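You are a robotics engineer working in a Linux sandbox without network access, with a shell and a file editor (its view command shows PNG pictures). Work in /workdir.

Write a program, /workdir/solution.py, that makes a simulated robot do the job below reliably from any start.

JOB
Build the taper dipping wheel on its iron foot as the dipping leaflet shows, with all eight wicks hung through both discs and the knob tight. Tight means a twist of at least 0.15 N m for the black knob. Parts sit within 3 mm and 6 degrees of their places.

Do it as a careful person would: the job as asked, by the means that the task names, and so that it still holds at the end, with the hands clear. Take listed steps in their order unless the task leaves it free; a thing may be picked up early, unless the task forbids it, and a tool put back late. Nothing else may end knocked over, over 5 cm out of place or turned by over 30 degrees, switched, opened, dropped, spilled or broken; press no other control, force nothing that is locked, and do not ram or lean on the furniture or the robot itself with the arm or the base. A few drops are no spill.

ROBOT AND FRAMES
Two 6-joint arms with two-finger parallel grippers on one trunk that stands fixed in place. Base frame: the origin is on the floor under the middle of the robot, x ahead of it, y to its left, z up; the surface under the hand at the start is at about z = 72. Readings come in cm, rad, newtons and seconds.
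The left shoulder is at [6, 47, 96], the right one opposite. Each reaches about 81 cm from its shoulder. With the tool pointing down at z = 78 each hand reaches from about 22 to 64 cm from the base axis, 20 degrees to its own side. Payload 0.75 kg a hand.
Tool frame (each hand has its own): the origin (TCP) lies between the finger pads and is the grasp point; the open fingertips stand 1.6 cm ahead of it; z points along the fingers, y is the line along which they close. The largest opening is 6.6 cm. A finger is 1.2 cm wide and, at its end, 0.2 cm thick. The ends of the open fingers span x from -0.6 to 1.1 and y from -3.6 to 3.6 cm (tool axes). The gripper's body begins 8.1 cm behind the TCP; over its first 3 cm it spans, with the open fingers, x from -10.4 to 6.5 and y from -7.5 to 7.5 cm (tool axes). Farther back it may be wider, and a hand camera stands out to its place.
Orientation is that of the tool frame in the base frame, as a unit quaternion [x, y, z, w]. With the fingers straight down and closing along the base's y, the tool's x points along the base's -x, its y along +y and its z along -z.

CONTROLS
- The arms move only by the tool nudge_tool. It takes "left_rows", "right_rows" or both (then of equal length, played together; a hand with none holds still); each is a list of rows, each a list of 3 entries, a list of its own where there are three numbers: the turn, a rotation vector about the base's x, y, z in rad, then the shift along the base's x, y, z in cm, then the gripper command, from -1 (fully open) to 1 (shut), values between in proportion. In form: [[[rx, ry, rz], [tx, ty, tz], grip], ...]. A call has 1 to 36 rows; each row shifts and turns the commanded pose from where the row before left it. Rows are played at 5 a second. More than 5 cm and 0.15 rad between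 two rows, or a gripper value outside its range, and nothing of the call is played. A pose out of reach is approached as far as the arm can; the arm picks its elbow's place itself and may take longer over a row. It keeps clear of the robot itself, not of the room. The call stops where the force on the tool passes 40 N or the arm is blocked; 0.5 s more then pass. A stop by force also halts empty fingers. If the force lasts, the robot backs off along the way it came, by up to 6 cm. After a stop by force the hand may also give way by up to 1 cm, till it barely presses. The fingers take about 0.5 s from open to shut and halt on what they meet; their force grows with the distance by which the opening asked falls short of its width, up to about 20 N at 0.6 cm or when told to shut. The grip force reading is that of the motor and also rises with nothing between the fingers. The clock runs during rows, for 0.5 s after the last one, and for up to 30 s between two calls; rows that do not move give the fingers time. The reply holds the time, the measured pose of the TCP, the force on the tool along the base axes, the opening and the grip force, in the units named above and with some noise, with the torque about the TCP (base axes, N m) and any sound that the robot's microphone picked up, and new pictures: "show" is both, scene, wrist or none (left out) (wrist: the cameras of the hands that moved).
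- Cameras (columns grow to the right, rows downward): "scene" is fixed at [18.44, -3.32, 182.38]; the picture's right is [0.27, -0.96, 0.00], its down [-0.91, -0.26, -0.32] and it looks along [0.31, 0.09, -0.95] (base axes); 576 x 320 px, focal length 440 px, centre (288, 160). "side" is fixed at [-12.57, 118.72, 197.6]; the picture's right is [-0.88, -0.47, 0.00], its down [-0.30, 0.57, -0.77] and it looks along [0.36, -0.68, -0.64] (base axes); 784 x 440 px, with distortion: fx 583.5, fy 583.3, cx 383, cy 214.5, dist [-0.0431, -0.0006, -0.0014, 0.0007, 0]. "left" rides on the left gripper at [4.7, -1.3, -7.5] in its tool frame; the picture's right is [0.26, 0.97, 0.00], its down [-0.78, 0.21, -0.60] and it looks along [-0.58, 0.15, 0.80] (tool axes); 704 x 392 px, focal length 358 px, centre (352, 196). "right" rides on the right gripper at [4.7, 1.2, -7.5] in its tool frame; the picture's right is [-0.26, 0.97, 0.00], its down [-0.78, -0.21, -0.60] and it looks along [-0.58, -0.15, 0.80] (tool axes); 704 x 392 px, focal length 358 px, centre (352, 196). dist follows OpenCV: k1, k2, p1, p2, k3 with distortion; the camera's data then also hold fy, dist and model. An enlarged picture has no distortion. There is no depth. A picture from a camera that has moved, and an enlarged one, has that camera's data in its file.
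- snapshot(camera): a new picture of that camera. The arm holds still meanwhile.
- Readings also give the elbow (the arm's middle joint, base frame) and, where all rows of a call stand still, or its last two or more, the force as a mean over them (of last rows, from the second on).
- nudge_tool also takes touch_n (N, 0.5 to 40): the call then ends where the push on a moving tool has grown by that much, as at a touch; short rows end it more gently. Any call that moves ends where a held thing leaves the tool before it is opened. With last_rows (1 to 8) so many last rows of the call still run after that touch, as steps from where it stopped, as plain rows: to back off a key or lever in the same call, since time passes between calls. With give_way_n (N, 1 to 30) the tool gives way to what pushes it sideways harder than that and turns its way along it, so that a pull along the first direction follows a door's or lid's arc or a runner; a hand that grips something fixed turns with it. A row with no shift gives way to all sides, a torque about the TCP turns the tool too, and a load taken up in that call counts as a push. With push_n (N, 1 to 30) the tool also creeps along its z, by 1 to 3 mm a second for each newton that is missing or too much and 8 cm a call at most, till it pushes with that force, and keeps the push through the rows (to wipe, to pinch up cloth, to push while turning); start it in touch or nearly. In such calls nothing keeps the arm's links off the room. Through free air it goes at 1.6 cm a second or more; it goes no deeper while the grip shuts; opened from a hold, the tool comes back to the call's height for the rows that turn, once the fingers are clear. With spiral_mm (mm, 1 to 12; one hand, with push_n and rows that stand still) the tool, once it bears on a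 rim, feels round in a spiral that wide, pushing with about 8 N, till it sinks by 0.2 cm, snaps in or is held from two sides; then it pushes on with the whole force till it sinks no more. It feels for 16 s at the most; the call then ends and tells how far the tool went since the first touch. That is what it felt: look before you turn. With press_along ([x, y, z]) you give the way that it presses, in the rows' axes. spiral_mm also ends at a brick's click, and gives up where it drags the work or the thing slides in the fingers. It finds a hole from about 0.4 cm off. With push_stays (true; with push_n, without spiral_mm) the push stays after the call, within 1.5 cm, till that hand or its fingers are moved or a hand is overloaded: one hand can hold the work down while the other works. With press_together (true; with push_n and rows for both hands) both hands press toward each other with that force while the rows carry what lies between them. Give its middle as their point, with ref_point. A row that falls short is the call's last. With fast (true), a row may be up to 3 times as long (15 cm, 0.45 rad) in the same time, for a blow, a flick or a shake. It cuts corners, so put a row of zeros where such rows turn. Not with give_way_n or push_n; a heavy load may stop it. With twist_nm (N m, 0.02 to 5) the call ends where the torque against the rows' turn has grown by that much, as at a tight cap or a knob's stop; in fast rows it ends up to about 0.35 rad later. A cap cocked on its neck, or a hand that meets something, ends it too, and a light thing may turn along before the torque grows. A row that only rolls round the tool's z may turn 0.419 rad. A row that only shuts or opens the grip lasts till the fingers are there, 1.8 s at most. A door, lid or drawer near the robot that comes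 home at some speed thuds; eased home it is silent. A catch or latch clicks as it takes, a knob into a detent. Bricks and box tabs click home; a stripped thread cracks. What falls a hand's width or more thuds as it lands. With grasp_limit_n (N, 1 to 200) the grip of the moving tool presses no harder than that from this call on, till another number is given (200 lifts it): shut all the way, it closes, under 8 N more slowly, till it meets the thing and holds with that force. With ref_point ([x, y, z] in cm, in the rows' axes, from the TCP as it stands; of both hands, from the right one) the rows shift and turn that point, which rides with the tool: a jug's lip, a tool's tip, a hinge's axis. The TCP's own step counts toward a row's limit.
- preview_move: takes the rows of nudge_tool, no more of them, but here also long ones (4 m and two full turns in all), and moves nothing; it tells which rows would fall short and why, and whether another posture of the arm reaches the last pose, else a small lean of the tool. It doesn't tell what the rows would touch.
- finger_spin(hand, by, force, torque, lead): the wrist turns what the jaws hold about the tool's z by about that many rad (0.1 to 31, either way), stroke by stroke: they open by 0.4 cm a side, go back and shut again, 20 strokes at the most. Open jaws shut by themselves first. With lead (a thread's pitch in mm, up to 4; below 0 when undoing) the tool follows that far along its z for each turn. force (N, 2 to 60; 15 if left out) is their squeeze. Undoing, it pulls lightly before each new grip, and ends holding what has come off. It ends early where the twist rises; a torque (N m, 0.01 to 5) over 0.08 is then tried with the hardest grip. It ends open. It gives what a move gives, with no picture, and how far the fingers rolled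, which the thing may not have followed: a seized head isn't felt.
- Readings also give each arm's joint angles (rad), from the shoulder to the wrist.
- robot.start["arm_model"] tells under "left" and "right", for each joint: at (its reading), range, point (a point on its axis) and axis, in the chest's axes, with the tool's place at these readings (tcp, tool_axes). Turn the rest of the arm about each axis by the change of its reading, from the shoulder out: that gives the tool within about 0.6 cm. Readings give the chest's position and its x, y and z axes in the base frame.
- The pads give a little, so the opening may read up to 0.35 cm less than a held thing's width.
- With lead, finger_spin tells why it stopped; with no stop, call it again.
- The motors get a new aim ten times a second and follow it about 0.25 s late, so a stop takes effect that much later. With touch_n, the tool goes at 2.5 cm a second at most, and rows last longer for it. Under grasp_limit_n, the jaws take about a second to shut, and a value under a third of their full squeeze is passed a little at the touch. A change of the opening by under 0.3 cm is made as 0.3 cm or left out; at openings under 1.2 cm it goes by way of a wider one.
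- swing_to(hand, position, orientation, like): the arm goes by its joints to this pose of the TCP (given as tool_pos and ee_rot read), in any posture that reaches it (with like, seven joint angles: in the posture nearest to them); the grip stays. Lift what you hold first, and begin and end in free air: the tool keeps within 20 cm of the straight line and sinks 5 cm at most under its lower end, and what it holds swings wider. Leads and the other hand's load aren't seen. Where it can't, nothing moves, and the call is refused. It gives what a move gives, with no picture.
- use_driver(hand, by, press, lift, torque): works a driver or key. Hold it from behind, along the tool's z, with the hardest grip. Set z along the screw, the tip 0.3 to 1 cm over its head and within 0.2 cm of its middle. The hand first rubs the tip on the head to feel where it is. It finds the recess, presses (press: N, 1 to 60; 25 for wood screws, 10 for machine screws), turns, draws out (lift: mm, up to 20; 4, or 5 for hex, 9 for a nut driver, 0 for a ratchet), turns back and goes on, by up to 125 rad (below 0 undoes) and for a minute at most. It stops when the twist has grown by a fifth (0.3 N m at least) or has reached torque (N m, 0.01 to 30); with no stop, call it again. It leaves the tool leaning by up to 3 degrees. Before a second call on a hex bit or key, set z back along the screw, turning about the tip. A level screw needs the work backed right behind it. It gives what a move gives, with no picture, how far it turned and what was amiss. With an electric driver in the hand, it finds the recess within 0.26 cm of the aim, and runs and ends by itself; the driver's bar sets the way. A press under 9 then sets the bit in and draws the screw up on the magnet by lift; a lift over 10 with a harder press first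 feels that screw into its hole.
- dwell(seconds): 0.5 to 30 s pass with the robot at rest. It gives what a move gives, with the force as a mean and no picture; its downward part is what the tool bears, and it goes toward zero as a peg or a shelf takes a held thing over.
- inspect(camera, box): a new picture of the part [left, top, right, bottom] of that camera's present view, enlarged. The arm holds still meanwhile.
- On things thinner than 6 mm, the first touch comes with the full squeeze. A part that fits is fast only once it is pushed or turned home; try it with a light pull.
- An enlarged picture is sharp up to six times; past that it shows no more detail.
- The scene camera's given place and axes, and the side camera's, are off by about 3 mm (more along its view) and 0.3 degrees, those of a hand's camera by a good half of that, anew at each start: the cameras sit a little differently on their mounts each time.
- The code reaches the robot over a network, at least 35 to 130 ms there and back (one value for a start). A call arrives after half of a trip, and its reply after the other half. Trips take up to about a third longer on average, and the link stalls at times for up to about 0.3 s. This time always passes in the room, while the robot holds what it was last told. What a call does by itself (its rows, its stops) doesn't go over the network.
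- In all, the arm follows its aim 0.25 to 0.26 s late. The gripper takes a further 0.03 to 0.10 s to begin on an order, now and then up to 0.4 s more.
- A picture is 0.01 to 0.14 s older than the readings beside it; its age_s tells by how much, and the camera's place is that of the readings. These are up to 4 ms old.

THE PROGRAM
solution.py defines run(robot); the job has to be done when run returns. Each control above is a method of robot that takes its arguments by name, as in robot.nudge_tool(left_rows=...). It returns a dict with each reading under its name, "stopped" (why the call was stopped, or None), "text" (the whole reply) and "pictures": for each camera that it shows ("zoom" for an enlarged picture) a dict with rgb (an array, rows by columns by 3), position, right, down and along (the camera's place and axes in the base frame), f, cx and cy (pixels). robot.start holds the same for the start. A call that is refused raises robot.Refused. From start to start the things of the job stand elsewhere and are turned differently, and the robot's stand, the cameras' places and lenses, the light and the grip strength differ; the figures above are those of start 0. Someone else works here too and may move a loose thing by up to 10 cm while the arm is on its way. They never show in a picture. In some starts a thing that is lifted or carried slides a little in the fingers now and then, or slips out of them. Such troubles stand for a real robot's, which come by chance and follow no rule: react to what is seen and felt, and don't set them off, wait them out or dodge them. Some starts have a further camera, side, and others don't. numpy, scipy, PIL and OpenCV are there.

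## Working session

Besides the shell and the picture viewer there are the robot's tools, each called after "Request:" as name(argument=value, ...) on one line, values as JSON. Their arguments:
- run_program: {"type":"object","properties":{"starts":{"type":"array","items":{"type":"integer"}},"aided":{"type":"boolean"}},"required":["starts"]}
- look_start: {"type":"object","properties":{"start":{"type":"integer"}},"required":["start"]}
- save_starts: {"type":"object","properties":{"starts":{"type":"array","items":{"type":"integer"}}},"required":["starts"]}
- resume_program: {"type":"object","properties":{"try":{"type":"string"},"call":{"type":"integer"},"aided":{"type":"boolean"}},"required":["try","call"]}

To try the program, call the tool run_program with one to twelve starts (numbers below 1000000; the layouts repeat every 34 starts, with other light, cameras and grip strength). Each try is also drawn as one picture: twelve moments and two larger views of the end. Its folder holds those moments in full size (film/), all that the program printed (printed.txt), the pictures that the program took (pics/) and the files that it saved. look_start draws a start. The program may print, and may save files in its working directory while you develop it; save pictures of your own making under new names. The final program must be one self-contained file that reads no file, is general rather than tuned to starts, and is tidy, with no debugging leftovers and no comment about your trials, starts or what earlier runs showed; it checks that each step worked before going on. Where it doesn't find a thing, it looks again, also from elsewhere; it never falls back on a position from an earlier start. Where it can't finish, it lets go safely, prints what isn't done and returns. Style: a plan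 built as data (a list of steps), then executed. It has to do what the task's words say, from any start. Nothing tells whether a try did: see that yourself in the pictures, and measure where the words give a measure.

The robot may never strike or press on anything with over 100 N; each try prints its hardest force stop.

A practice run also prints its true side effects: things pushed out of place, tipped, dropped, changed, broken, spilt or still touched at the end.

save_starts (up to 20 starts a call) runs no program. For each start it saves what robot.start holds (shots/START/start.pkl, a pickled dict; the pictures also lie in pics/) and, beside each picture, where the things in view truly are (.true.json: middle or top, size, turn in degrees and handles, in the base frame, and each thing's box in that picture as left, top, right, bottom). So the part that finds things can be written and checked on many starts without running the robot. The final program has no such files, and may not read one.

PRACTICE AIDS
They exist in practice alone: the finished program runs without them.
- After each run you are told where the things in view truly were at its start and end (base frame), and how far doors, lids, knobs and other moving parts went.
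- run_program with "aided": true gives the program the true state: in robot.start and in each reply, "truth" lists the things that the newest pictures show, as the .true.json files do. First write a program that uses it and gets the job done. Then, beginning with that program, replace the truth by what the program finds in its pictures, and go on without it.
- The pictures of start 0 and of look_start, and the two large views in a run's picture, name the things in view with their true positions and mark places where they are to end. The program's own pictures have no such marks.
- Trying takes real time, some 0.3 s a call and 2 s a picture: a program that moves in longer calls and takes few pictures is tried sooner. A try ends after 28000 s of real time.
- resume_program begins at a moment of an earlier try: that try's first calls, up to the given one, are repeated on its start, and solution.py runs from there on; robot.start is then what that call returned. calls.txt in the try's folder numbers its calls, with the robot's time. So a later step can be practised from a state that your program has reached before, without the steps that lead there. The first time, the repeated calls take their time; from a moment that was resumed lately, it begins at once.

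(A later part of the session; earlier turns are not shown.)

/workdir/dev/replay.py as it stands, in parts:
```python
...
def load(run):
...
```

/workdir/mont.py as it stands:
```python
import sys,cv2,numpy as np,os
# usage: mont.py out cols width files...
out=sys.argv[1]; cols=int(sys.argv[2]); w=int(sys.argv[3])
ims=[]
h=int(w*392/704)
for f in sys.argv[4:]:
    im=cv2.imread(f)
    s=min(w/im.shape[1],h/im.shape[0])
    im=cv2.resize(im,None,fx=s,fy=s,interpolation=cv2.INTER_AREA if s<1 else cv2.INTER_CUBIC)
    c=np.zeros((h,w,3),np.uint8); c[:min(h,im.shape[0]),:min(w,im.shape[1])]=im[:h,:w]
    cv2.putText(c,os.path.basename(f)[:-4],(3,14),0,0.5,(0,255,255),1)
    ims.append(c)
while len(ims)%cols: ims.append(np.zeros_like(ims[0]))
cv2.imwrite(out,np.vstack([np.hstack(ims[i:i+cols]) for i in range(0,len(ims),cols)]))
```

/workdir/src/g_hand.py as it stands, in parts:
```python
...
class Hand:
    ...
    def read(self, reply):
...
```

```bash
cd /workdir && cat src/j_work.py dev/hooks.py dev/x_a.py dev/replay.py dev/lib.py; cat /tmp/pl.py; ls runs
```

```text
# ---------------------------------------------------------------- picking and placing

SPINS = 24
LEANS = DEG * np.array([-90, -75, -60, -45, -30, -15, 0, 10, 20, 28, 35, 42, 50, 58, 66, 75, 90])
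STANDOFF, STRADDLE, RELEASE, RETREAT = 6.0, 1.5, 0.9, 3.5


@dataclass(eq=False)
class Seat:
    """Where a part goes: on which base, at what place of it, and how far it slides to get there."""
    part: Part
    base: Part
    place: tuple
    entry: float
    play: np.ndarray
    drops: tuple = (0.0,)

    def pose(self, height=0.0, turn=0.0):
        return self.base.pose @ shift(*self.place) @ shift(z=height) @ turn_z(turn)

    @property
    def hover(self):
        return self.entry + 0.9 + 0.4 * self.part.shape.solids[0].radius


@dataclass
class Way:
    """How a part is taken to its seat: the hand, its pose on the part, the part's turn and its last drop."""
    hand: Hand
    grasp: np.ndarray
    turn: float
    drop: float


def grasp_pose(kind, spin, lean):
    """The tool's pose in a part's frame that pinches its axis."""
    depth = ((FINGERTIPS - PINCH) @ [np.sin(lean), 0, np.cos(lean)]).max()
    return shift(z=kind.ledge + depth) @ turn_z(2 * np.pi * spin / SPINS) @ turn_y(np.pi - lean) @ shift(*-PINCH)


def backed(tool, distance):
    return tool @ shift(z=-distance)


class Shop(Looker):
    """Takes parts to their seats."""

    def effort(self, hand, tools):
        postures = [hand.aim(tool) for tool in tools]
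        return max(map(strain, postures)) if all(map(within_range, postures)) else np.inf

    def can_take(self, hand, part, tool):
        floor = min(carry(part.pose, part.shape.skin)[:, 2].min(), TABLE + MAT) - 0.2
        return all(self.clearance(hand, hand.aim(backed(tool, back)), opening, floor=floor, arms=False) > 0
                   for back, opening in ((0, part.kind.width + STRADDLE), (2.5, part.kind.width + STRADDLE), (STANDOFF, OPEN)))

    def can_leave(self, hand, seat, tool):
        width = seat.part.kind.width
        checks = [(tool, width + RELEASE), (backed(tool, RETREAT / 2), width + RELEASE), (backed(tool, RETREAT), width + RELEASE),
                  (raised(tool, 1.5), width), (raised(tool, 3), width)]
        return all(self.clearance(hand, hand.aim(at), opening, [seat.part], arms=False) > 0 for at, opening in checks)

    def choose(self, seat, lift):
        """The easiest way to take a part and put it on its seat with one grip, or None."""
        part, kind, options = seat.part, seat.part.kind, []
        quarter = SPINS // 4
        for hand, lean in itertools.product(self.hands, LEANS):
            grasps = [grasp_pose(kind, spin, lean) for spin in range(SPINS)]
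            taking = {spin: self.effort(hand, [tool, backed(tool, STANDOFF), raised(tool, lift)])
                      for spin in range(0, SPINS, quarter if kind.flat else 1) for tool in [part.pose @ grasps[spin]]}
            taking = {spin: cost for spin, cost in taking.items() if cost < np.inf}
            for heading in range(SPINS if taking else 0):
                leaving = self.effort(hand, [seat.pose(h) @ grasps[heading] for h in (0, seat.hover)])
                options += [(cost + 1.5 * leaving + 0.3 * drop + 0.4 * (lean - 0.6) ** 2, hand, lean, spin, heading, drop)
                            for spin, cost in taking.items() for drop in seat.drops
                            if leaving < np.inf and (not kind.square or (heading - spin) % quarter == 0)]
        takes = functools.cache(lambda hand, lean, spin: self.can_take(hand, part, part.pose @ grasp_pose(kind, spin, lean)))
        leaves = functools.cache(lambda hand, lean, heading, drop: self.can_leave(
            hand, seat, seat.pose(drop) @ grasp_pose(kind, heading, lean)))
        for _, hand, lean, spin, heading, drop in sorted(options, key=lambda option: option[0]):
            if takes(hand, lean, spin) and leaves(hand, lean, heading, drop):
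                return Way(hand, grasp_pose(kind, spin, lean), 2 * np.pi * (heading - spin) / SPINS, drop)
        return None

    def take(self, part, way, lift, beside=()):
        hand, width = way.hand, part.kind.width
        self.travel(hand, hand.aim(backed(part.pose @ way.grasp, STANDOFF)), OPEN)
        pinch = carry(part.pose @ way.grasp, PINCH)
        if part not in self.look(hand.eye, [part, *beside], pinch + 3.0 * np.r_[np.eye(3), -np.eye(3)]):
            raise Trouble(f"the {part.name} is not where it was")
        goal = part.pose @ way.grasp
        self.move(hand, hand.line(backed(goal, 1.5)), 0.5, width + STRADDLE)
        self.move(hand, hand.line(goal), 0.3)
        self.settle(hand, goal, carry(goal, PINCH), 0.1)
        self.jaws(hand, 0, 3)
        if abs(hand.opening - width + 0.15) > 0.4:
            raise Trouble(f"the fingers missed the {part.name}")
        grip = inverse(hand.tool) @ part.pose
        part.grip = shift(y=-carry(grip, carry(way.grasp, PINCH))[1]) @ grip
        part.holder, hand.load = hand, part
        part.follow()
        self.belief.reset(part, held_doubt(part))
        self.move(hand, hand.line(raised(hand.tool, lift)), 0.35)

    def doubt(self, seat):
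        """The deviation across its axis of the held part's lower end from its seat."""
        point = seat.part.pose[:3, 3]
        rows = sum(sign * np.c_[np.cross(point - p.pose[:3, 3], np.eye(3)), np.eye(3)] @ self.belief.rows(p.links())
                   for sign, p in ((1, seat.part), (-1, seat.base)))[:2]
        return np.sqrt(np.linalg.eigvalsh(rows @ self.belief.cov @ rows.T)[-1])

    def sight(self, seat, way, limit=0.045):
        """Has the other hand look at the held part and its seat till it is sure how they lie to each other."""
        part, watcher, azimuths = seat.part, self.other(way.hand), []
        below = way.hand.bodies(way.hand.aim(seat.pose(0, way.turn) @ inverse(part.grip)))
        points = np.vstack([carry(part.pose, part.shape.corners), carry(seat.pose(seat.entry), 4.0 * np.r_[np.eye(3), -np.eye(3)])])
        for _ in range(4):
            if not self.watch(watcher, (points.min(0) + points.max(0)) / 2, [part, seat.base], avoid=azimuths, shun=below):
                break
            azimuths.append(np.arctan2(*watcher.eye.lens().pose[1::-1, 2]))
            seen = self.look(watcher.eye, [part] + [p for p in self.parts if p.fitted], points)
            if part in seen and seat.base in seen and self.doubt(seat) < limit:
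                return
        raise Trouble(f"the {part.name} cannot be seen over its seat")

    def let_go(self, hand):
        part = hand.load
        self.jaws(hand, part.kind.width + RELEASE, 3)
        part.holder = hand.load = None
        self.move(hand, hand.line(backed(hand.tool, RETREAT)), 0.4)


def held_doubt(part):
    """How far a part may have shifted and swung about the point where it is pinched."""
    lever = np.block([[np.eye(3), np.zeros((3, 3))], [np.cross(-carry(inverse(part.grip), PINCH), np.eye(3)), np.eye(3)]])
    return lever @ spread(0.04, 0.12) @ lever.T
# ---- DEV HOOKS
import pickle,time,os,sys,traceback
np.set_printoptions(precision=2,suppress=True,linewidth=200)
LOG=dict(calls=[],notes=[],states=[]); TRUTH={}; DEV=dict(shop=None,n=0,draw=True)
TN={'square post':'post','red guide disc':'red disc','blue wick disc':'blue disc','wooden sleeve':'sleeve','white keeper disc':'white keeper','weighted wick':'wick','black knob':'knob','iron foot':'foot','wick rack board':'rack'}
def _strip(r):
    r=dict(r); r['pictures']={k:{a:b for a,b in v.items() if a!='rgb'} for k,v in r.get('pictures',{}).items()}; return r
def _truth(r):
    if r.get('truth'):
        T={}
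        for t in r['truth']:
            if t['name'] in TN: T.setdefault(TN[t['name']],[]).append(t)
        TRUTH.clear(); TRUTH.update(T)
def note(*a):
    with open('say.txt','a') as f: print(*a,file=f)
def say(*a): note('[%d %.0fs]'%(DEV['n'],DEV.get('t',0)),*a)
def tell(*a): say(*a); print('[%d]'%DEV['n'],*a,flush=True)
class Spy:
    def __init__(s,robot): s.robot=robot; s.start=robot.start; s.Refused=robot.Refused; LOG['start']=_strip(robot.start); _truth(robot.start)
    def __getattr__(s,name):
        def f(**kw):
            r=getattr(s.robot,name)(**kw); DEV['n']+=1; DEV['t']=r.get('t',DEV.get('t',0)); _truth(r)
            LOG['calls'].append((name,kw,_strip(r)))
            if r.get('stopped'): say('STOPPED',r['stopped'])
            if 'sound' in r['text'] or 'thud' in r['text'] or 'click' in r['text']: say('SOUND',[l for l in r['text'].splitlines() if 'sound' in l or 'thud' in l or 'click' in l])
            return r
        return f
def truth_err(p):
    if p.name not in TRUTH or p.pose is None: return None
    m=p.middle if p.name!='rack' else carry(p.pose,[0,0,5.42])
    if p.name in('wick','knob'): m=carry(p.pose,[0,0,{'wick':5.25,'knob':1.5}[p.name]])
    t=min(TRUTH[p.name],key=lambda t:np.linalg.norm(m-t['centre']))
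    return 'err %s yaw %.1f tilt %.1f/%s'%((m-t['centre']).round(2),wrap(yaw_of(p.pose)/DEG-t['yaw'],90),tilt_of(p.pose)/DEG,t.get('tilt'))
def overlay(view,bodies,others):
    im=np.clip(view.rgb,0,255).astype(np.uint8)[...,::-1].copy()
    for b in bodies:
        t=Trace(view,b,others)
        if len(t.rows)<4: continue
        t.search(0.05); w=t.match(0.015)[1]
        for (u,v),ww in zip(t.pixels,w): cv2.circle(im,(int(u*16),int(v*16)),10,(0,255,0) if ww>.3 else (255,0,255),-1,cv2.LINE_AA,4)
    return im
def dump_state(shop):
    d=dict(n=DEV['n'],cov=shop.belief.cov.copy(),scene=shop.scene.error.copy(),hands=[],parts=[])
    for h in shop.hands: d['hands'].append(dict(errors=h.errors.copy(),eye=h.eye.error.copy(),mount=h.eye.mount,grip=h.grip,q=h.q.copy(),reading=h.reading.copy(),opening=h.opening,load=shop.parts.index(h.load) if h.load else None,drive={k:np.copy(v) for k,v in vars(h.drive).items() if k!='linkage'}))
    for p in shop.parts: d['parts'].append({k:(np.copy(v) if isinstance(v,np.ndarray) else v) for k,v in vars(p).items() if k not in('shape','kind','holder','slot')})
    return d
def load_state(shop,d,readings=False):
    shop.belief.cov=d['cov'].copy(); shop.scene.error=d['scene'].copy()
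    for p,e in zip(shop.parts,d['parts']): vars(p).update(e); p.holder=None
    for h,e in zip(shop.hands,d['hands']):
        h.errors=e['errors'].copy(); h.eye.error=e['eye'].copy(); h.eye.mount=e['mount']; h.grip=e['grip']; vars(h.drive).update({k:np.copy(v) for k,v in e['drive'].items()})
        h.load=shop.parts[e['load']] if e['load'] is not None else None
        if h.load: h.load.holder=h
        if readings: h.q=e['q'].copy(); h.reading=e['reading'].copy(); h.opening=e['opening']
        h.correct(np.zeros(12))
_init=Shop.__init__
def _i(s,*a,**k): _init(s,*a,**k); DEV['shop']=s
Shop.__init__=_i
def shot(view,bodies,others):
    if DEV['draw']:
        DEV['k']=DEV.get('k',0)+1
        cv2.imwrite('v%04d_%03d.jpg'%(DEV['n'],DEV['k']),overlay(view,bodies,others),[1,85])
_study=Shop.study
def _s(s,eye,view,parts,*a,**k):
    parts=list(parts); before={p:p.pose.copy() for p in parts if p.pose is not None}
    LOG['notes'].append(dict(kind='study',n=DEV['n'],eye=eye.name,parts=[s.parts.index(p) for p in parts],state=dump_state(s)))
    r=s.reach(eye,parts) if parts else 0
    t=time.process_time(); got=_study(s,eye,view,parts,*a,**k); others=s.blockers(eye)
    say('study',eye.name,'reach %.2f %.1fs'%(r,time.process_time()-t))
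    for p in before:
        n=view.edges(p,others)[:,7].sum(); d=between(before[p],p.pose)
        if n>15 or p in got: note('      %-12s %s share %.2f n %3d moved %s %.1fdeg  %s'%(p.name,'ok ' if p in got else 'NO ',agreement(view,p,others,.03),n,d[3:].round(2),np.linalg.norm(d[:3])/DEG,truth_err(p) or ''))
    shot(view,list(before),others)
    return got
Shop.study=_s
_rec=Shop.recognise
def _r(s,eye,view,part,place,*a,**k):
    LOG['notes'].append(dict(kind='recognise',n=DEV['n'],eye=eye.name,parts=[s.parts.index(part)],place=place,state=dump_state(s)))
    DEV['trials']=[]; ok=_rec(s,eye,view,part,place,*a,**k)
    say('recognise',eye.name,part.name,place[:2],ok,DEV['trials'],truth_err(part) or '')
    shot(view,[part] if ok else [],s.blockers(eye)); return ok
Shop.recognise=_r
_trial=Shop.trial
def _t(s,*a,**k):
    f=_trial(s,*a,**k); DEV.setdefault('trials',[]).append('%s/%.0f'%(' '.join('%.2f'%v for v in f.shares),f.surprise)); return f
Shop.trial=_t
def logged(run):
    def f(robot):
        try: run(Spy(robot))
        except Exception: tell(traceback.format_exc()[-900:])
        finally:
            say('cpu %.0f'%time.process_time())
            pickle.dump(LOG,open('log.pkl','wb'))
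    return f
def prepare(robot):
    shop=Shop(robot,new_parts()); P={p.name:p for p in shop.parts}; W=[p for p in shop.parts if p.name=='wick']
    for hand in shop.hands: shop.gauge_fingers(hand,hand.eye.view(robot.start['pictures'][hand.side]))
    for hand in shop.hands: shop.park(hand)
    view=shop.picture(shop.scene)
    for n in ('foot','rack','leaflet','red disc','blue disc','white keeper','sleeve','knob'):
        if not shop.spot(shop.scene,view,P[n]) and n!='leaflet': shop.find(P[n])
        if n=='rack':
            shop.belief.tie(P['post'],P['rack'],shift(*RACK_POST,MAT+.05),spread(0.015,0.04))
            for w,h in zip(W,RACK_HOLES): shop.belief.tie(w,P['rack'],shift(*h,RACK_TOP-WICK_SHANK),spread(0.01,0.06))
    for hand,names in ((shop.right,('foot','blue disc','white keeper')),(shop.left,('foot','knob','rack'))):
        for n in names:
            if shop.watch(hand,P[n].middle,[P[n]],distance=36,elevations=(55,45,65)):
                shop.look(hand.eye,[P[n]]); shop.study(hand.eye,shop.picture(hand.eye),[p for p in shop.known() if p.name!='wick'])
    P['foot'].fitted=True
    return shop,P,W
def rel(seat,turn=0):
    m=inverse(seat.pose(0,turn))@seat.part.pose; return 'rel %s rot %s'%(m[:3,3].round(2),(between(np.eye(4),m)[:3]/DEG).round(1))
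def put(shop,seat,lift,beside=()):
    part=seat.part; t=time.process_time(); way=shop.choose(seat,lift); hand=way.hand
    tell(part.name,hand.side,'lean %.0f'%(180-tilt_of(way.grasp)/DEG),'drop',way.drop,'%.1fs'%(time.process_time()-t))
    shop.take(part,way,lift,beside); say('opening',hand.opening,truth_err(part))
    goal=lambda h: seat.pose(h,way.turn)@inverse(part.grip)
    shop.travel(hand,hand.aim(goal(seat.hover))); g0=part.grip.copy()
    shop.sight(seat,way); say('in hand moved',between(g0,part.grip),'doubt',shop.doubt(seat),rel(seat,way.turn))
    shop.move(hand,hand.line(goal(seat.entry+.35)),.4); say('before settle',rel(seat,way.turn))
    shop.settle(hand,goal(seat.entry+.35),seat.pose(seat.entry+.35)[:3,3]); say('settled',rel(seat,way.turn),hand.force)
    watcher=shop.other(hand); h=seat.entry+.35
    for nxt in [seat.entry-d for d in (.15,.6,1.2)]+list(np.arange(seat.entry-3,way.drop+.5,-2))+[way.drop,way.drop-.3]:
        path=hand.paced(hand.line(goal(nxt),goal(h)),.15); h=nxt
        shop.play(hand,list(path)+[path[-1]],free=False); say('down to %.2f'%nxt,rel(seat,way.turn),hand.force,hand.opening)
        if abs(nxt-seat.entry+1.2)<.01 or nxt==way.drop-.3:
            shop.belief.loosen(part,held_doubt(part)/4); shop.look(watcher.eye,[part,seat.base],carry(part.pose,part.shape.corners)); say('   seen',rel(seat,way.turn))
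    shop.let_go(hand); part.fitted=True
    shop.belief.tie(part,seat.base,shift(*seat.place)@turn_z(way.turn),seat.play)
    got=shop.look(watcher.eye,[p for p in shop.parts if p.fitted],carry(part.pose,part.shape.corners)); tell('   final',part in got,rel(seat,way.turn),truth_err(part))
    LOG['states'].append(dump_state(shop))
def run(robot):
    shop,P,W=prepare(robot)
    on=spread((.01,.01,.025),.03)
    put(shop,Seat(P['post'],P['foot'],(0,0,1.05),2.4,spread(.015,.03)),3.5,[P['rack']])
    for n,z in (('red disc',3.0),('sleeve',5.0),('blue disc',9.6)):
        put(shop,Seat(P[n],P['post'],(0,0,z),POST_SHOULDER-z,on),3)
    for w,k in zip(W[:3],(0,3,5)):
        put(shop,Seat(w,P['blue disc'],(4.5*np.cos(k*np.pi/4),4.5*np.sin(k*np.pi/4),.6-WICK_SHANK),9.0,spread(.02,.1),(0,.8,1.6,2.4)),11,[P['rack']])
exec(open('/workdir/dev/lib.py').read())
import json,re
_h=open('/workdir/dev/hooks.py').read()
exec(_h[_h.index('def dump_state'):_h.index('_init=Shop')]); exec(_h[_h.index('TN='):_h.index('def _strip')])
exec(_h[_h.index('def truth_err'):_h.index('def dump_state')]); TRUTH={}; DEV=dict(n=0)
def load(run):
    d='/workdir/runs/'+run; log=pickle.load(open(d+'/log.pkl','rb'))
    files=sorted((f for f in os.listdir(d+'/pics') if f.endswith('.png') and not f.startswith('000_')),key=lambda f:int(f.split('_')[0]))
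    for k,p in log['start']['pictures'].items(): p['file']=d+'/pics/000_%s.png'%k
    i=0
    for c in log['calls']:
        for k,p in c[2]['pictures'].items():
            p['file']=d+'/pics/'+files[i]; i+=1
    TRUTH.clear()
    for t in log['start'].get('truth') or []:
        if t['name'] in TN: TRUTH.setdefault(TN[t['name']],[]).append(t)
    return log
def pic(p): return dict(p,rgb=cv2.imread(p['file'])[...,::-1].copy())
class Fake:
    def __init__(s,log): s.start=dict(log['start'],pictures={k:dict(p,rgb=np.zeros((320,576,3) if k=='scene' else (392,704,3))) for k,p in log['start']['pictures'].items()})
def at(log,note,shop=None):
    """shop in the note's state, eye, view"""
    if shop is None: shop=Shop(Fake(log),new_parts()); load_state(shop,note['state'],True)
    else:
        for h in shop.hands: h.read(([log['start']]+[c[2] for c in log['calls'][:note['n']] if h.side+'_ee_rot' in c[2]])[-1])
    eye=dict(left=shop.left.eye,right=shop.right.eye,scene=shop.scene)[note['eye']] if 'eye' in note else None
    ps=log['calls'][note['n']-1][2]['pictures']
    return shop,eye,(eye.view(pic(list(ps.values())[0])) if ps and eye else None)
import glob,pickle,sys,os
for _f in sorted(glob.glob('/workdir/src/*.py')):
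    exec(compile(open(_f).read(),_f,'exec'),globals())
np.set_printoptions(precision=3,suppress=True,linewidth=200)
def campose(p): 
    U,_,V=np.linalg.svd(np.array([p['right'],p['down'],p['along']]).T); return pose(U@V,p['position'])
def draw(view,bodies,others=(),k=1,path=None,crop=None):
    im=cv2.resize(np.clip(view.rgb,0,255).astype(np.uint8)[...,::-1],None,fx=k,fy=k,interpolation=cv2.INTER_CUBIC).copy()
    for b in bodies:
        t=Trace(view,b,list(bodies)+list(others))
        if len(t.rows)<4: continue
        t.search(0.05); w=t.match(0.015)[1]
        for (u,v),ww in zip(t.pixels,w):
            cv2.circle(im,(int(((u+.5)*k-.5)*16),int(((v+.5)*k-.5)*16)),12,(0,255,0) if ww>.3 else (255,0,255),-1,cv2.LINE_AA,4)
    if crop is not None: im=im[int(crop[1]*k):int(crop[3]*k),int(crop[0]*k):int(crop[2]*k)]
    if path: cv2.imwrite(path,im)
    return im
def grid(ims,cols,path,w=704):
    h=int(w*392/704); out=[]
    for im in ims:
        s=min(w/im.shape[1],h/im.shape[0]); im=cv2.resize(im,None,fx=s,fy=s,interpolation=cv2.INTER_AREA if s<1 else cv2.INTER_CUBIC)
        c=np.zeros((h,w,3),np.uint8); c[:min(h,im.shape[0]),:min(w,im.shape[1])]=im[:h,:w]; out.append(c)
    while len(out)%cols: out.append(out[0]*0)
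    cv2.imwrite(path,np.vstack([np.hstack(out[i:i+cols]) for i in range(0,len(out),cols)]))
def scatter(x,y,c=None,lim=None,size=(600,700),step=None,r=1):
    x,y=np.asarray(x),np.asarray(y); lim=lim or (x.min(),x.max(),y.min(),y.max()); im=np.full(size+(3,),(255,200,200),np.uint8)
    X=lambda v:((np.asarray(v)-lim[0])/(lim[1]-lim[0])*size[1]).astype(int); Y=lambda v:((lim[3]-np.asarray(v))/(lim[3]-lim[2])*size[0]).astype(int)
    for i,(a,b) in enumerate(zip(X(x),Y(y))): cv2.circle(im,(int(a),int(b)),r,(0,0,0) if c is None else tuple(float(v) for v in c[i][::-1]),-1)
    if step:
        for v in np.arange(np.ceil(lim[0]/step[0]),lim[1]/step[0])*step[0]: im[::4,min(X(v),size[1]-1)]=0; cv2.putText(im,'%.3g'%v,(int(X(v)),size[0]-3),0,.4,(0,0,0))
        for v in np.arange(np.ceil(lim[2]/step[1]),lim[3]/step[1])*step[1]: im[min(Y(v),size[0]-1),::4]=0; cv2.putText(im,'%.3g'%v,(2,int(Y(v))),0,.4,(0,0,0))
    return im
exec(open('/workdir/dev/replay.py').read())
import time
for r in ('009_start7','009_start0','009_start15','009_start3'):
    log=load(r); shop,eye,view=at(log,log['notes'][-1]); P={p.name:p for p in shop.parts}; W=[p for p in shop.parts if p.name=='wick']
    for w,h in zip(W,RACK_HOLES): shop.belief.tie(w,P['rack'],shift(*h,RACK_TOP-WICK_SHANK),spread(0.01,0.06))
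    S=[(Seat(P['post'],P['foot'],(0,0,1.05),2.4,None),3.5)]+[(Seat(P[n],P['post'],(0,0,z),POST_SHOULDER-z,None),3) for n,z in (('red disc',3.0),('sleeve',5.0),('blue disc',9.6))]
    S+=[(Seat(w,P['blue disc'],(4.5*np.cos(k*np.pi/4),4.5*np.sin(k*np.pi/4),.6-WICK_SHANK),9.0,None,(0,.8,1.6,2.4)),11) for k,w in enumerate(W)]
    S+=[(Seat(P['white keeper'],P['post'],(0,0,11.8),1.6,None),3),(Seat(P['knob'],P['post'],(0,0,13.5),1.,None),3)]
    out=[]
    for seat,lift in S:
        t=time.time(); way=shop.choose(seat,lift)
        if way is None: out.append(seat.part.name+' NONE %.0fs'%(time.time()-t)); seat.part.pose=seat.pose(); continue
        seat.part.pose=seat.pose(0,way.turn); T=seat.part.pose@way.grasp
        out.append('%s %s l%.0f h%.0f d%.1f s%.1f %.0fs'%(seat.part.name[:4],way.hand.side[0],180-tilt_of(way.grasp)/DEG,np.arctan2(-T[0,1],T[1,1])/DEG,way.drop,strain(way.hand.aim(T)),time.time()-t))
    print(r,' | '.join(out))
002_start0
003_start0
004_start0
005_start0
005_start14
005_start4
006_start8
007_start1
007_start2
008_start0
008_start10
008_start11
008_start12
008_start13
008_start15
008_start3
008_start4
008_start5
008_start6
008_start7
008_start9
009_start0
009_start12
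009_start15
009_start18
009_start19
009_start2
009_start3
009_start7
010_start1
010_start4
010_start7
```

View /workdir/start0/pics/000_side.png

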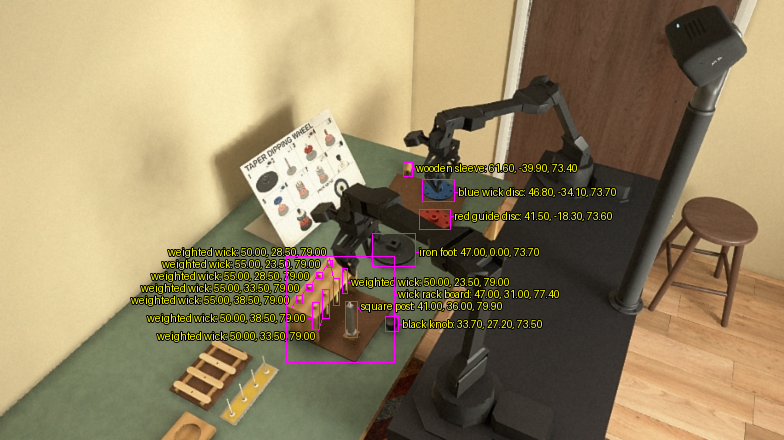

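```bash
cd /workdir && ls runs/010_start7 | head -60; cat runs/010_start7/say.txt | tail -120
```

```text
calls.txt
film
film.png
log.pkl
pics
printed.txt
say.txt
solution.py
v0004_001.jpg
v0005_002.jpg
v0006_003.jpg
v0007_004.jpg
v0008_005.jpg
v0009_006.jpg
v0010_007.jpg
v0011_008.jpg
v0012_009.jpg
v0014_010.jpg
v0015_011.jpg
v0017_012.jpg
v0018_013.jpg
v0020_014.jpg
v0021_015.jpg
v0023_016.jpg
v0024_017.jpg
v0026_018.jpg
v0027_019.jpg
v0029_020.jpg
v0030_021.jpg
v0032_022.jpg
v0041_023.jpg
v0043_024.jpg
v0048_025.jpg
v0051_026.jpg
v0054_027.jpg
v0057_028.jpg
v0066_029.jpg
v0068_030.jpg
v0075_031.jpg
v0082_032.jpg
v0085_033.jpg
v0087_034.jpg
v0096_035.jpg
v0098_036.jpg
v0100_037.jpg
v0102_038.jpg
      sleeve       ok  share 0.86 n  87 moved [0.05 0.04 0.01] 0.1deg  err [-0.34 -0.09  0.04] yaw 0.3 tilt 0.1/0
[23 22s] study left reach 6.22 0.0s
      foot         ok  share 0.87 n 166 moved [-0.04  0.01 -0.  ] 0.0deg  
[24 22s] study left reach 1.55 0.3s
      foot         ok  share 0.85 n 115 moved [-0.05  0.02  0.01] 0.1deg  
      rack         ok  share 0.81 n  85 moved [-0.09 -0.02 -0.01] 0.1deg  err [-0.6  -0.09  0.01] yaw -0.2 tilt 0.1/0
      leaflet      ok  share 0.90 n  18 moved [-0.02  0.05  0.  ] 0.0deg  
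      red disc     ok  share 0.75 n 113 moved [-0.02  0.02 -0.02] 0.1deg  err [-0.4  -0.11 -0.  ] yaw 0.8 tilt 0.2/0
      blue disc    ok  share 0.70 n  56 moved [-0.01  0.03 -0.02] 0.1deg  err [-0.4  -0.03  0.01] yaw 0.1 tilt 4.1/4
      white keeper ok  share 0.81 n  23 moved [ 0.02  0.05 -0.04] 0.1deg  err [-0.47 -0.04  0.06] yaw -0.2 tilt 4.7/5
      sleeve       ok  share 0.83 n  42 moved [-0.    0.04 -0.02] 0.0deg  err [-0.37 -0.04  0.01] yaw 0.3 tilt 0.1/0
[26 26s] study left reach 1.61 0.1s
      knob         ok  share 0.75 n 168 moved [ 0.22  0.14 -0.29] 0.9deg  err [-0.38 -0.17 -0.03] yaw -8.1 tilt 0.8/0
[27 26s] study left reach 1.18 0.2s
      rack         ok  share 0.93 n  52 moved [ 0.06  0.02 -0.  ] 0.0deg  
      knob         ok  share 0.77 n  41 moved [-0.03 -0.02 -0.1 ] 0.1deg  err [-0.41 -0.2  -0.13] yaw -8.0 tilt 0.7/0
[29 29s] study left reach 0.34 0.1s
      rack         ok  share 0.85 n 447 moved [-0.03 -0.02 -0.01] 0.1deg  err [-0.5  -0.11  0.01] yaw -0.2 tilt 0.1/0
[30 29s] study left reach 0.85 0.2s
      rack         ok  share 0.81 n 317 moved [ 0.02 -0.01  0.  ] 0.1deg  err [-0.49 -0.12  0.01] yaw -0.2 tilt 0.1/0
      leaflet      ok  share 0.79 n  25 moved [-0.09 -0.03 -0.  ] 0.0deg  
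      post         ok  share 0.76 n  96 moved [ 0.01 -0.03 -0.  ] 0.4deg  err [-0.53 -0.1  -0.03] yaw -0.0 tilt 0.2/0
      knob         ok  share 0.72 n  30 moved [-0.05  0.03  0.1 ] 0.2deg  err [-0.5  -0.19  0.01] yaw -8.2 tilt 0.8/0
[30 29s] post left lean 58 drop 0.0 0.3s
[32 35s] study left reach 0.49 0.1s
      post         ok  share 0.81 n 212 moved [-0.    0.02  0.  ] 1.9deg  err [-0.55 -0.09 -0.03] yaw 1.9 tilt 0.4/0
      rack         ok  share 0.75 n 140 moved [-0.01  0.02 -0.  ] 0.0deg  err [-0.5  -0.11  0.01] yaw -0.2 tilt 0.1/0
[38 44s] opening 1.31 err [-0.54 -0.05  0.  ] yaw 0.9 tilt 0.3/0
[41 53s] study right reach 0.72 0.1s
      post         ok  share 0.78 n 180 moved [ 0.05  0.14 -0.08] 0.2deg  err [-0.39 -0.15 -0.02] yaw 0.8 tilt 0.3/0
      foot         ok  share 0.83 n 140 moved [-0.01  0.03 -0.  ] 0.0deg  err [-0.43 -0.08  0.05] yaw 0.1 tilt 0.1/0
[43 55s] study right reach 0.34 0.1s
      post         ok  share 0.71 n 186 moved [ 0.03  0.01 -0.02] 0.1deg  err [-0.37 -0.12 -0.05] yaw 0.8 tilt 0.4/0
      foot         ok  share 0.87 n 129 moved [ 0.01 -0.   -0.  ] 0.0deg  err [-0.42 -0.08  0.04] yaw 0.1 tilt 0.1/0
[43 55s] in hand moved [ 0.    0.   -0.    0.04  0.06  0.07] doubt 0.03388447018665709 rel [-0.04 -0.09  3.43] rot [-0.2 -0.1 -0.2]
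[44 56s] before settle rel [0.   0.02 2.75] rot [ 0.1 -0.6  0.3]
[44 56s] settled rel [0.   0.02 2.75] rot [ 0.1 -0.6  0.3] [-4.4  7.5  2.3]
[45 58s] down to 2.25 rel [ 0.03 -0.03  2.21] rot [-0.2  0.1 -0.1] [-5.8 10.6  0.9] 1.31
[46 59s] down to 1.80 rel [ 0.09 -0.02  1.73] rot [-0.  -0.5  0.1] [ 1.3 -1.1  1.7] 1.31
[47 61s] down to 1.20 rel [0.12 0.08 1.54] rot [ 0.1 -0.4 -0.2] [-1.1 -0.8  1.8] 1.31
[48 61s] study right reach 0.40 0.1s
      post         ok  share 0.81 n 176 moved [-0.05  0.03 -0.03] 0.5deg  err [-0.36 -0.14  0.03] yaw 0.5 tilt 0.3/0
      foot         ok  share 0.90 n 127 moved [-0. -0.  0.] 0.0deg  err [-0.43 -0.08  0.05] yaw 0.0 tilt 0.1/0
[48 61s]    seen rel [0.09 0.03 1.51] rot [-0.1 -0.2 -0.6]
[49 63s] down to 0.00 rel [0.12 0.11 0.42] rot [ 0.2 -0.2 -0.3] [-7.6 10.6  4.7] 1.31
[50 65s] down to -0.30 rel [0.12 0.12 0.42] rot [ 0.2 -0.1 -0.1] [-4.3  3.6  4.8] 1.31
[51 65s] study right reach 0.39 0.1s
      post         ok  share 0.84 n 166 moved [-0.09  0.04  0.03] 0.7deg  err [-0.44 -0.09 -0.02] yaw -0.4 tilt 0.5/0
      foot         ok  share 0.88 n 160 moved [ 0.  0. -0.] 0.0deg  err [-0.42 -0.08  0.05] yaw 0.0 tilt 0.1/0
[51 65s]    seen rel [0.09 0.03 0.46] rot [-0.3  0.2 -0.5]
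[54 68s] study right reach 0.44 0.1s
      foot         ok  share 0.83 n 166 moved [ 0.  0. -0.] 0.0deg  err [-0.42 -0.08  0.04] yaw 0.0 tilt 0.1/0
      post         ok  share 0.67 n 184 moved [ 0.02 -0.04 -0.06] 1.3deg  err [-0.38 -0.27 -0.54] yaw -0.6 tilt 1.2/0
[54 68s]    final True rel [ 0.04  0.02 -0.06] rot [-0.1  1.2 -0.6] err [-0.38 -0.27 -0.54] yaw -0.6 tilt 1.2/0
[54 68s] red disc right lean 42 drop 0.0 0.7s
[57 79s] study right reach 0.45 0.1s
      red disc     ok  share 0.88 n 729 moved [-0.03  0.02 -0.01] 0.2deg  err [-0.42 -0.1  -0.01] yaw 0.6 tilt 0.0/0
[63 88s] opening 2.86 err [-0.37 -0.16 -0.02] yaw 0.5 tilt 0.3/0
[66 97s] study left reach 0.53 0.1s
      red disc     ok  share 0.86 n 589 moved [-0.12 -0.05 -0.07] 0.5deg  err [-0.45 -0.12 -0.03] yaw 0.1 tilt 0.9/1
      post         ok  share 0.70 n  92 moved [-0.04  0.02 -0.01] 0.6deg  err [-0.43 -0.15 -0.56] yaw -0.3 tilt 0.6/0
[68 101s] study left reach 0.37 0.1s
      red disc     ok  share 0.83 n 523 moved [-0.02  0.04 -0.02] 0.2deg  err [-0.46 -0.08 -0.04] yaw 0.2 tilt 0.8/1
      post         ok  share 0.67 n  89 moved [-0.04  0.    0.01] 0.4deg  err [-0.48 -0.1  -0.55] yaw -0.1 tilt 0.3/0
[68 101s] in hand moved [0.   0.01 0.   0.11 0.01 0.  ] doubt 0.039459685938560154 rel [-0.34 -0.17 13.36] rot [ 0.2 -0.5 -0.7]
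[69 103s] before settle rel [ 0.05 -0.   10.46] rot [-0.2  0.2  0.2]
[71 105s] settled rel [-0.01 -0.01 10.76] rot [-0.2 -0.  -0.2] [-0.7 -1.6  0.4]
[72 106s] down to 10.25 rel [-0.01  0.04 10.1 ] rot [-0.   0.1 -0. ] [-6.8 -6.5  0.1] 2.86
[73 107s] down to 9.80 rel [0.01 0.09 9.77] rot [-0.3 -0.2 -0. ] [1.7 1.9 2.3] 2.86
[74 109s] down to 9.20 rel [-0.03  0.04  9.26] rot [-0.3 -0.1  0.3] [-8.9 -7.   0.1] 2.86
[75 109s] study left reach 0.33 0.1s
      red disc     ok  share 0.88 n 503 moved [-0.    0.03  0.04] 0.2deg  err [-0.5  -0.02 -0.01] yaw 0.1 tilt 0.0/0
      post         ok  share 0.79 n  24 moved [-0.01 -0.    0.  ] 0.0deg  err [-0.48 -0.1  -0.55] yaw -0.1 tilt 0.3/0
[75 109s]    seen rel [-0.    0.04  9.29] rot [-0.2  0.1  0.2]
[76 111s] down to 7.40 rel [0.06 0.04 7.54] rot [-0.2 -0.2  0.4] [0.7 1.2 1.7] 2.86
[77 113s] down to 5.40 rel [-0.02  0.06  5.41] rot [-0.2 -0.1  0.1] [0.9 1.4 2.9] 2.86
[78 115s] down to 3.40 rel [-0.05  0.06  3.11] rot [0.1 0.1 0.2] [-6.5 -2.8  0.5] 2.86
[79 117s] down to 1.40 rel [ 0.06 -0.11  1.38] rot [0.  0.1 0.3] [-5.9 -3.5  1.6] 2.86
[80 119s] down to 0.00 rel [ 0.15 -0.07  0.47] rot [-0.1 -0.1  0.3] [-2.8 -4.   7. ] 2.86
[81 121s] down to -0.30 rel [ 0.2  -0.11  0.46] rot [-0.1 -0.4  0.2] [-3.  -3.6  8.7] 2.86
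[82 121s] study left reach 0.36 0.1s
      red disc     ok  share 0.89 n 450 moved [-0.04  0.04  0.02] 1.5deg  err [-0.51  0.06 -0.02] yaw 0.1 tilt 1.3/1
      post         ok  share 0.59 n  53 moved [-0.   -0.01 -0.  ] 0.2deg  err [-0.59 -0.18 -0.55] yaw -0.0 tilt 0.3/1
[82 121s]    seen rel [ 0.23 -0.08  0.48] rot [0.8 0.7 0.1]
[85 124s] study left reach 0.30 0.2s
      foot         ok  share 0.87 n  90 moved [-0. -0.  0.] 0.0deg  err [-0.53 -0.01  0.05] yaw 0.1 tilt 0.2/0
      post         ok  share 0.76 n  95 moved [-0.    0.05 -0.02] 0.1deg  err [-0.5  -0.03 -0.57] yaw 0.1 tilt 0.2/0
      red disc     NO  share 0.21 n 539 moved [-0.01  0.05 -0.02] 0.1deg  err [-0.51 -0.03 -0.52] yaw 0.1 tilt 0.2/0
[85 124s]    final False rel [0. 0. 0.] rot [ 0. -0.  0.] err [-0.51 -0.03 -0.52] yaw 0.1 tilt 0.2/0
[85 124s] sleeve right lean 42 drop 0.0 0.7s
[87 129s] study right reach 0.27 0.0s
      sleeve       ok  share 0.93 n 309 moved [ 0.01  0.01 -0.01] 0.2deg  err [-0.44  0.01 -0.01] yaw 0.1 tilt 0.3/0
[93 137s] opening 2.65 err [-0.42  0.03  0.04] yaw 0.1 tilt 0.3/0
[96 146s] study left reach 0.57 0.1s
      sleeve       ok  share 0.90 n 116 moved [-0.09  0.03 -0.12] 0.7deg  err [-0.52 -0.   -0.15] yaw 0.3 tilt 0.5/0
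      post         NO  share 0.22 n 122 moved [-0.01  0.    0.  ] 0.0deg  err [-0.2  -0.32 -0.57] yaw 0.1 tilt 0.2/4
[98 149s] study left reach 0.45 0.1s
      sleeve       ok  share 0.84 n  87 moved [ 0.05 -0.08  0.09] 0.3deg  err [-0.48 -0.08 -0.05] yaw 0.1 tilt 0.6/0
      post         ok  share 0.67 n 123 moved [-0.03  0.02  0.  ] 0.1deg  err [-0.25 -0.29 -0.57] yaw 0.1 tilt 0.2/4
[100 152s] study left reach 0.42 0.1s
      sleeve       ok  share 0.94 n 181 moved [-0.02  0.01 -0.  ] 0.3deg  err [-0.5  -0.06 -0.03] yaw 0.4 tilt 0.6/0
      post         NO  share 0.06 n 123 moved [-0.02  0.01 -0.  ] 0.0deg  err [-0.26 -0.28 -0.57] yaw 0.1 tilt 0.2/4
[102 156s] study left reach 0.40 0.1s
      sleeve       ok  share 0.88 n 117 moved [ 0.02 -0.02 -0.01] 0.1deg  err [-0.49 -0.07 -0.03] yaw 0.4 tilt 0.6/0
      post         ok  share 0.69 n 121 moved [-0.01  0.01  0.01] 0.1deg  err [-0.28 -0.26 -0.56] yaw 0.1 tilt 0.2/4
[102 156s] Traceback (most recent call last):
  File "solution.py", line 1590, in f
    try: run(Spy(robot))
         ~~~^^^^^^^^^^^^
  File "solution.py", line 1640, in run
    put(shop,Seat(P[n],P['post'],(0,0,z),POST_SHOULDER-z,on),3)
    ~~~^^^^^^^^^^^^^^^^^^^^^^^^^^^^^^^^^^^^^^^^^^^^^^^^^^^^^^^^
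  File "solution.py", line 1622, in put
    shop.sight(seat,way); say('in hand moved',between(g0,part.grip),'doubt',shop.doubt(seat),rel(seat,way.turn))
    ~~~~~~~~~~^^^^^^^^^^
  File "solution.py", line 1487, in sight
    raise Trouble(f"the {part.name} cannot be seen over its seat")
<run_path>.Trouble: the sleeve cannot be seen over its seat

[102 156s] cpu 16
```

```bash
cd /workdir && cat > /tmp/a.py <<'E'
exec(open('/workdir/dev/replay.py').read())
log=load('010_start7')
for i,(n,kw,r) in enumerate(log['calls'],1):
    if i<78: continue
    T={t['name']:t for t in r.get('truth') or []}
    s=' '.join('%s %s %s'%(k[:6],T[k]['centre'],T[k].get('tilt')) for k in ('square post','iron foot','red guide disc') if k in T)
    side=[k for k in kw if k.endswith('rows')]
    print(i,n,side,len(kw[side[0]]) if side else '',r.get('right_tool_pos'),r.get('right_gripper_width'),r.get('right_wrist_force'),r.get('left_tool_pos'),s)
E
python3 /tmp/a.py; ls runs/010_start7/film; cat runs/010_start7/printed.txt | tail -20
```

```text
78 nudge_tool ['right_rows'] 7 [56.74, -0.73, 81.89] 2.86 [-6.5, -2.8, 0.5] [39.18, 2.89, 96.02] square [57.0, -0.1, 80.8] 0 iron f [57.0, 0.0, 73.7] 0 red gu [57.0, -0.1, 80.1] 0
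79 nudge_tool ['right_rows'] 7 [56.9, -0.61, 80.15] 2.86 [-5.9, -3.5, 1.6] [39.18, 2.89, 96.02] square [57.2, 0.0, 80.8] 2 iron f [57.0, 0.0, 73.7] 0 red gu [57.1, 0.0, 78.4] 0
80 nudge_tool ['right_rows'] 6 [56.85, -0.52, 79.24] 2.86 [-2.8, -4.0, 7.0] [39.18, 2.89, 96.02] square [57.1, 0.1, 80.8] 0 iron f [57.0, 0.0, 73.7] 0 red gu [57.1, 0.1, 77.5] 0
81 nudge_tool ['right_rows'] 5 [56.89, -0.48, 79.23] 2.86 [-3.0, -3.6, 8.7] [39.18, 2.89, 96.02] square [57.1, 0.1, 80.8] 1 iron f [57.0, 0.0, 73.7] 0 red gu [57.1, 0.1, 77.5] 1
82 inspect []  None None None None square [57.1, 0.1, 80.8] 1 iron f [57.0, 0.0, 73.7] 0 red gu [57.1, 0.1, 77.5] 1
83 nudge_tool ['right_rows'] 3 [56.95, -0.5, 78.9] 3.85 [0.4, 0.0, 4.1] [39.18, 2.88, 96.02] square [57.0, 0.0, 80.8] 0 iron f [57.0, 0.0, 73.7] 0 red gu [57.1, 0.1, 77.5] 0
84 nudge_tool ['right_rows'] 6 [55.93, -2.64, 81.65] 3.87 [8.6, 6.1, -3.9] [39.18, 2.88, 96.02] square [57.0, 0.0, 80.8] 0 iron f [57.0, 0.0, 73.7] 0 red gu [57.0, 0.0, 77.5] 0
85 inspect []  None None None None square [57.0, 0.0, 80.8] 0 iron f [57.0, 0.0, 73.7] 0 red gu [57.0, 0.0, 77.5] 0
86 nudge_tool ['right_rows'] 13 [60.35, -32.14, 81.11] 6.57 [-5.1, -0.1, 1.9] [39.18, 2.88, 96.02] square [57.0, 0.0, 80.8] 0 iron f [57.0, 0.0, 73.7] 0 red gu [57.0, 0.0, 77.5] 0
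87 inspect []  None None None None square [57.0, 0.0, 80.8] 0 iron f [57.0, 0.0, 73.7] 0 red gu [57.0, 0.0, 77.5] 0
88 nudge_tool ['right_rows'] 6 [59.61, -29.07, 77.45] 4.27 [-8.8, -0.7, 2.4] [39.18, 2.88, 96.02] square [57.0, 0.0, 80.8] 0 iron f [57.0, 0.0, 73.7] 0 red gu [57.0, 0.0, 77.5] 0
89 nudge_tool ['right_rows'] 4 [59.67, -28.1, 76.97] 4.27 [-4.6, -0.5, 3.2] [39.18, 2.88, 96.02] square [57.0, 0.0, 80.8] 0 iron f [57.0, 0.0, 73.7] 0 red gu [57.0, 0.0, 77.5] 0
90 nudge_tool ['right_rows'] 2 [59.44, -28.08, 76.6] 4.27 [4.2, 0.4, 1.0] [39.18, 2.88, 96.02] square [57.0, 0.0, 80.8] 0 iron f [57.0, 0.0, 73.7] 0 red gu [57.0, 0.0, 77.5] 0
91 nudge_tool ['right_rows'] 2 [59.51, -28.06, 76.7] 4.27 [-10.7, -0.9, 2.9] [39.18, 2.88, 96.02] square [57.0, 0.0, 80.8] 0 iron f [57.0, 0.0, 73.7] 0 red gu [57.0, 0.0, 77.5] 0
92 nudge_tool ['right_rows'] 3 [59.54, -28.06, 76.69] 2.65 [2.1, -1.0, 2.2] [39.18, 2.88, 96.02] square [57.0, 0.0, 80.8] 0 iron f [57.0, 0.0, 73.7] 0 red gu [57.0, 0.0, 77.5] 0
93 nudge_tool ['right_rows'] 6 [59.56, -28.05, 79.64] 2.65 [11.9, 2.8, -5.0] [39.18, 2.88, 96.02] square [57.0, 0.0, 80.8] 0 iron f [57.0, 0.0, 73.7] 0 red gu [57.0, 0.0, 77.5] 0
94 nudge_tool ['right_rows'] 20 [57.16, -0.85, 91.55] 2.65 [1.6, 0.5, -4.2] [39.18, 2.88, 96.02] square [56.7, 0.3, 80.8] 4 iron f [57.0, 0.0, 73.7] 0 red gu [56.9, 0.2, 77.5] 4
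95 nudge_tool ['left_rows'] 14 [57.2, -0.87, 91.61] 2.65 [7.0, 5.6, -3.3] [51.72, 17.24, 96.17] square [56.7, 0.3, 80.8] 4 iron f [57.0, 0.0, 73.7] 0 red gu [56.9, 0.2, 77.5] 4
96 inspect []  None None None None square [56.7, 0.3, 80.8] 4 iron f [57.0, 0.0, 73.7] 0 red gu [56.9, 0.2, 77.5] 4
97 nudge_tool ['left_rows'] 8 [57.2, -0.87, 91.62] 2.65 [7.4, 5.1, -2.9] [43.76, 11.78, 96.42] square [56.7, 0.3, 80.8] 4 iron f [57.0, 0.0, 73.7] 0 red gu [56.9, 0.2, 77.5] 4
98 inspect []  None None None None square [56.7, 0.3, 80.8] 4 iron f [57.0, 0.0, 73.7] 0 red gu [56.9, 0.2, 77.5] 4
99 nudge_tool ['left_rows'] 11 [57.2, -0.87, 91.64] 2.65 [6.8, 5.1, -2.9] [56.48, 17.86, 96.21] square [56.7, 0.3, 80.8] 4 iron f [57.0, 0.0, 73.7] 0 red gu [56.9, 0.2, 77.5] 4
100 inspect []  None None None None square [56.7, 0.3, 80.8] 4 iron f [57.0, 0.0, 73.7] 0 red gu [56.9, 0.2, 77.5] 4
101 nudge_tool ['left_rows'] 11 [57.19, -0.86, 91.65] 2.65 [6.6, 4.8, -2.6] [43.51, 11.55, 96.39] square [56.7, 0.3, 80.8] 4 iron f [57.0, 0.0, 73.7] 0 red gu [56.9, 0.2, 77.5] 4
102 inspect []  None None None None square [56.7, 0.3, 80.8] 4 iron f [57.0, 0.0, 73.7] 0 red gu [56.9, 0.2, 77.5] 4
00_0s.png
01_6s.png
02_19s.png
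03_40s.png
04_55s.png
05_66s.png
06_79s.png
07_94s.png
08_106s.png
09_129s.png
10_146s.png
11_156s.png
[30] post left lean 58 drop 0.0 0.3s
[54]    final True rel [ 0.04  0.02 -0.06] rot [-0.1  1.2 -0.6] err [-0.38 -0.27 -0.54] yaw -0.6 tilt 1.2/0
[54] red disc right lean 42 drop 0.0 0.7s
[85]    final False rel [0. 0. 0.] rot [ 0. -0.  0.] err [-0.51 -0.03 -0.52] yaw 0.1 tilt 0.2/0
[85] sleeve right lean 42 drop 0.0 0.7s
[102] Traceback (most recent call last):
  File "solution.py", line 1590, in f
    try: run(Spy(robot))
         ~~~^^^^^^^^^^^^
  File "solution.py", line 1640, in run
    put(shop,Seat(P[n],P['post'],(0,0,z),POST_SHOULDER-z,on),3)
    ~~~^^^^^^^^^^^^^^^^^^^^^^^^^^^^^^^^^^^^^^^^^^^^^^^^^^^^^^^^
  File "solution.py", line 1622, in put
    shop.sight(seat,way); say('in hand moved',between(g0,part.grip),'doubt',shop.doubt(seat),rel(seat,way.turn))
    ~~~~~~~~~~^^^^^^^^^^
  File "solution.py", line 1487, in sight
    raise Trouble(f"the {part.name} cannot be seen over its seat")
<run_path>.Trouble: the sleeve cannot be seen over its seat
```

```bash
cd /workdir && python3 mont.py /tmp/m.png 2 700 runs/010_start7/v0082*.jpg runs/010_start7/v0085*.jpg runs/010_start7/v0096*.jpg runs/010_start7/v0100*.jpg
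```

```text
(no output)
```

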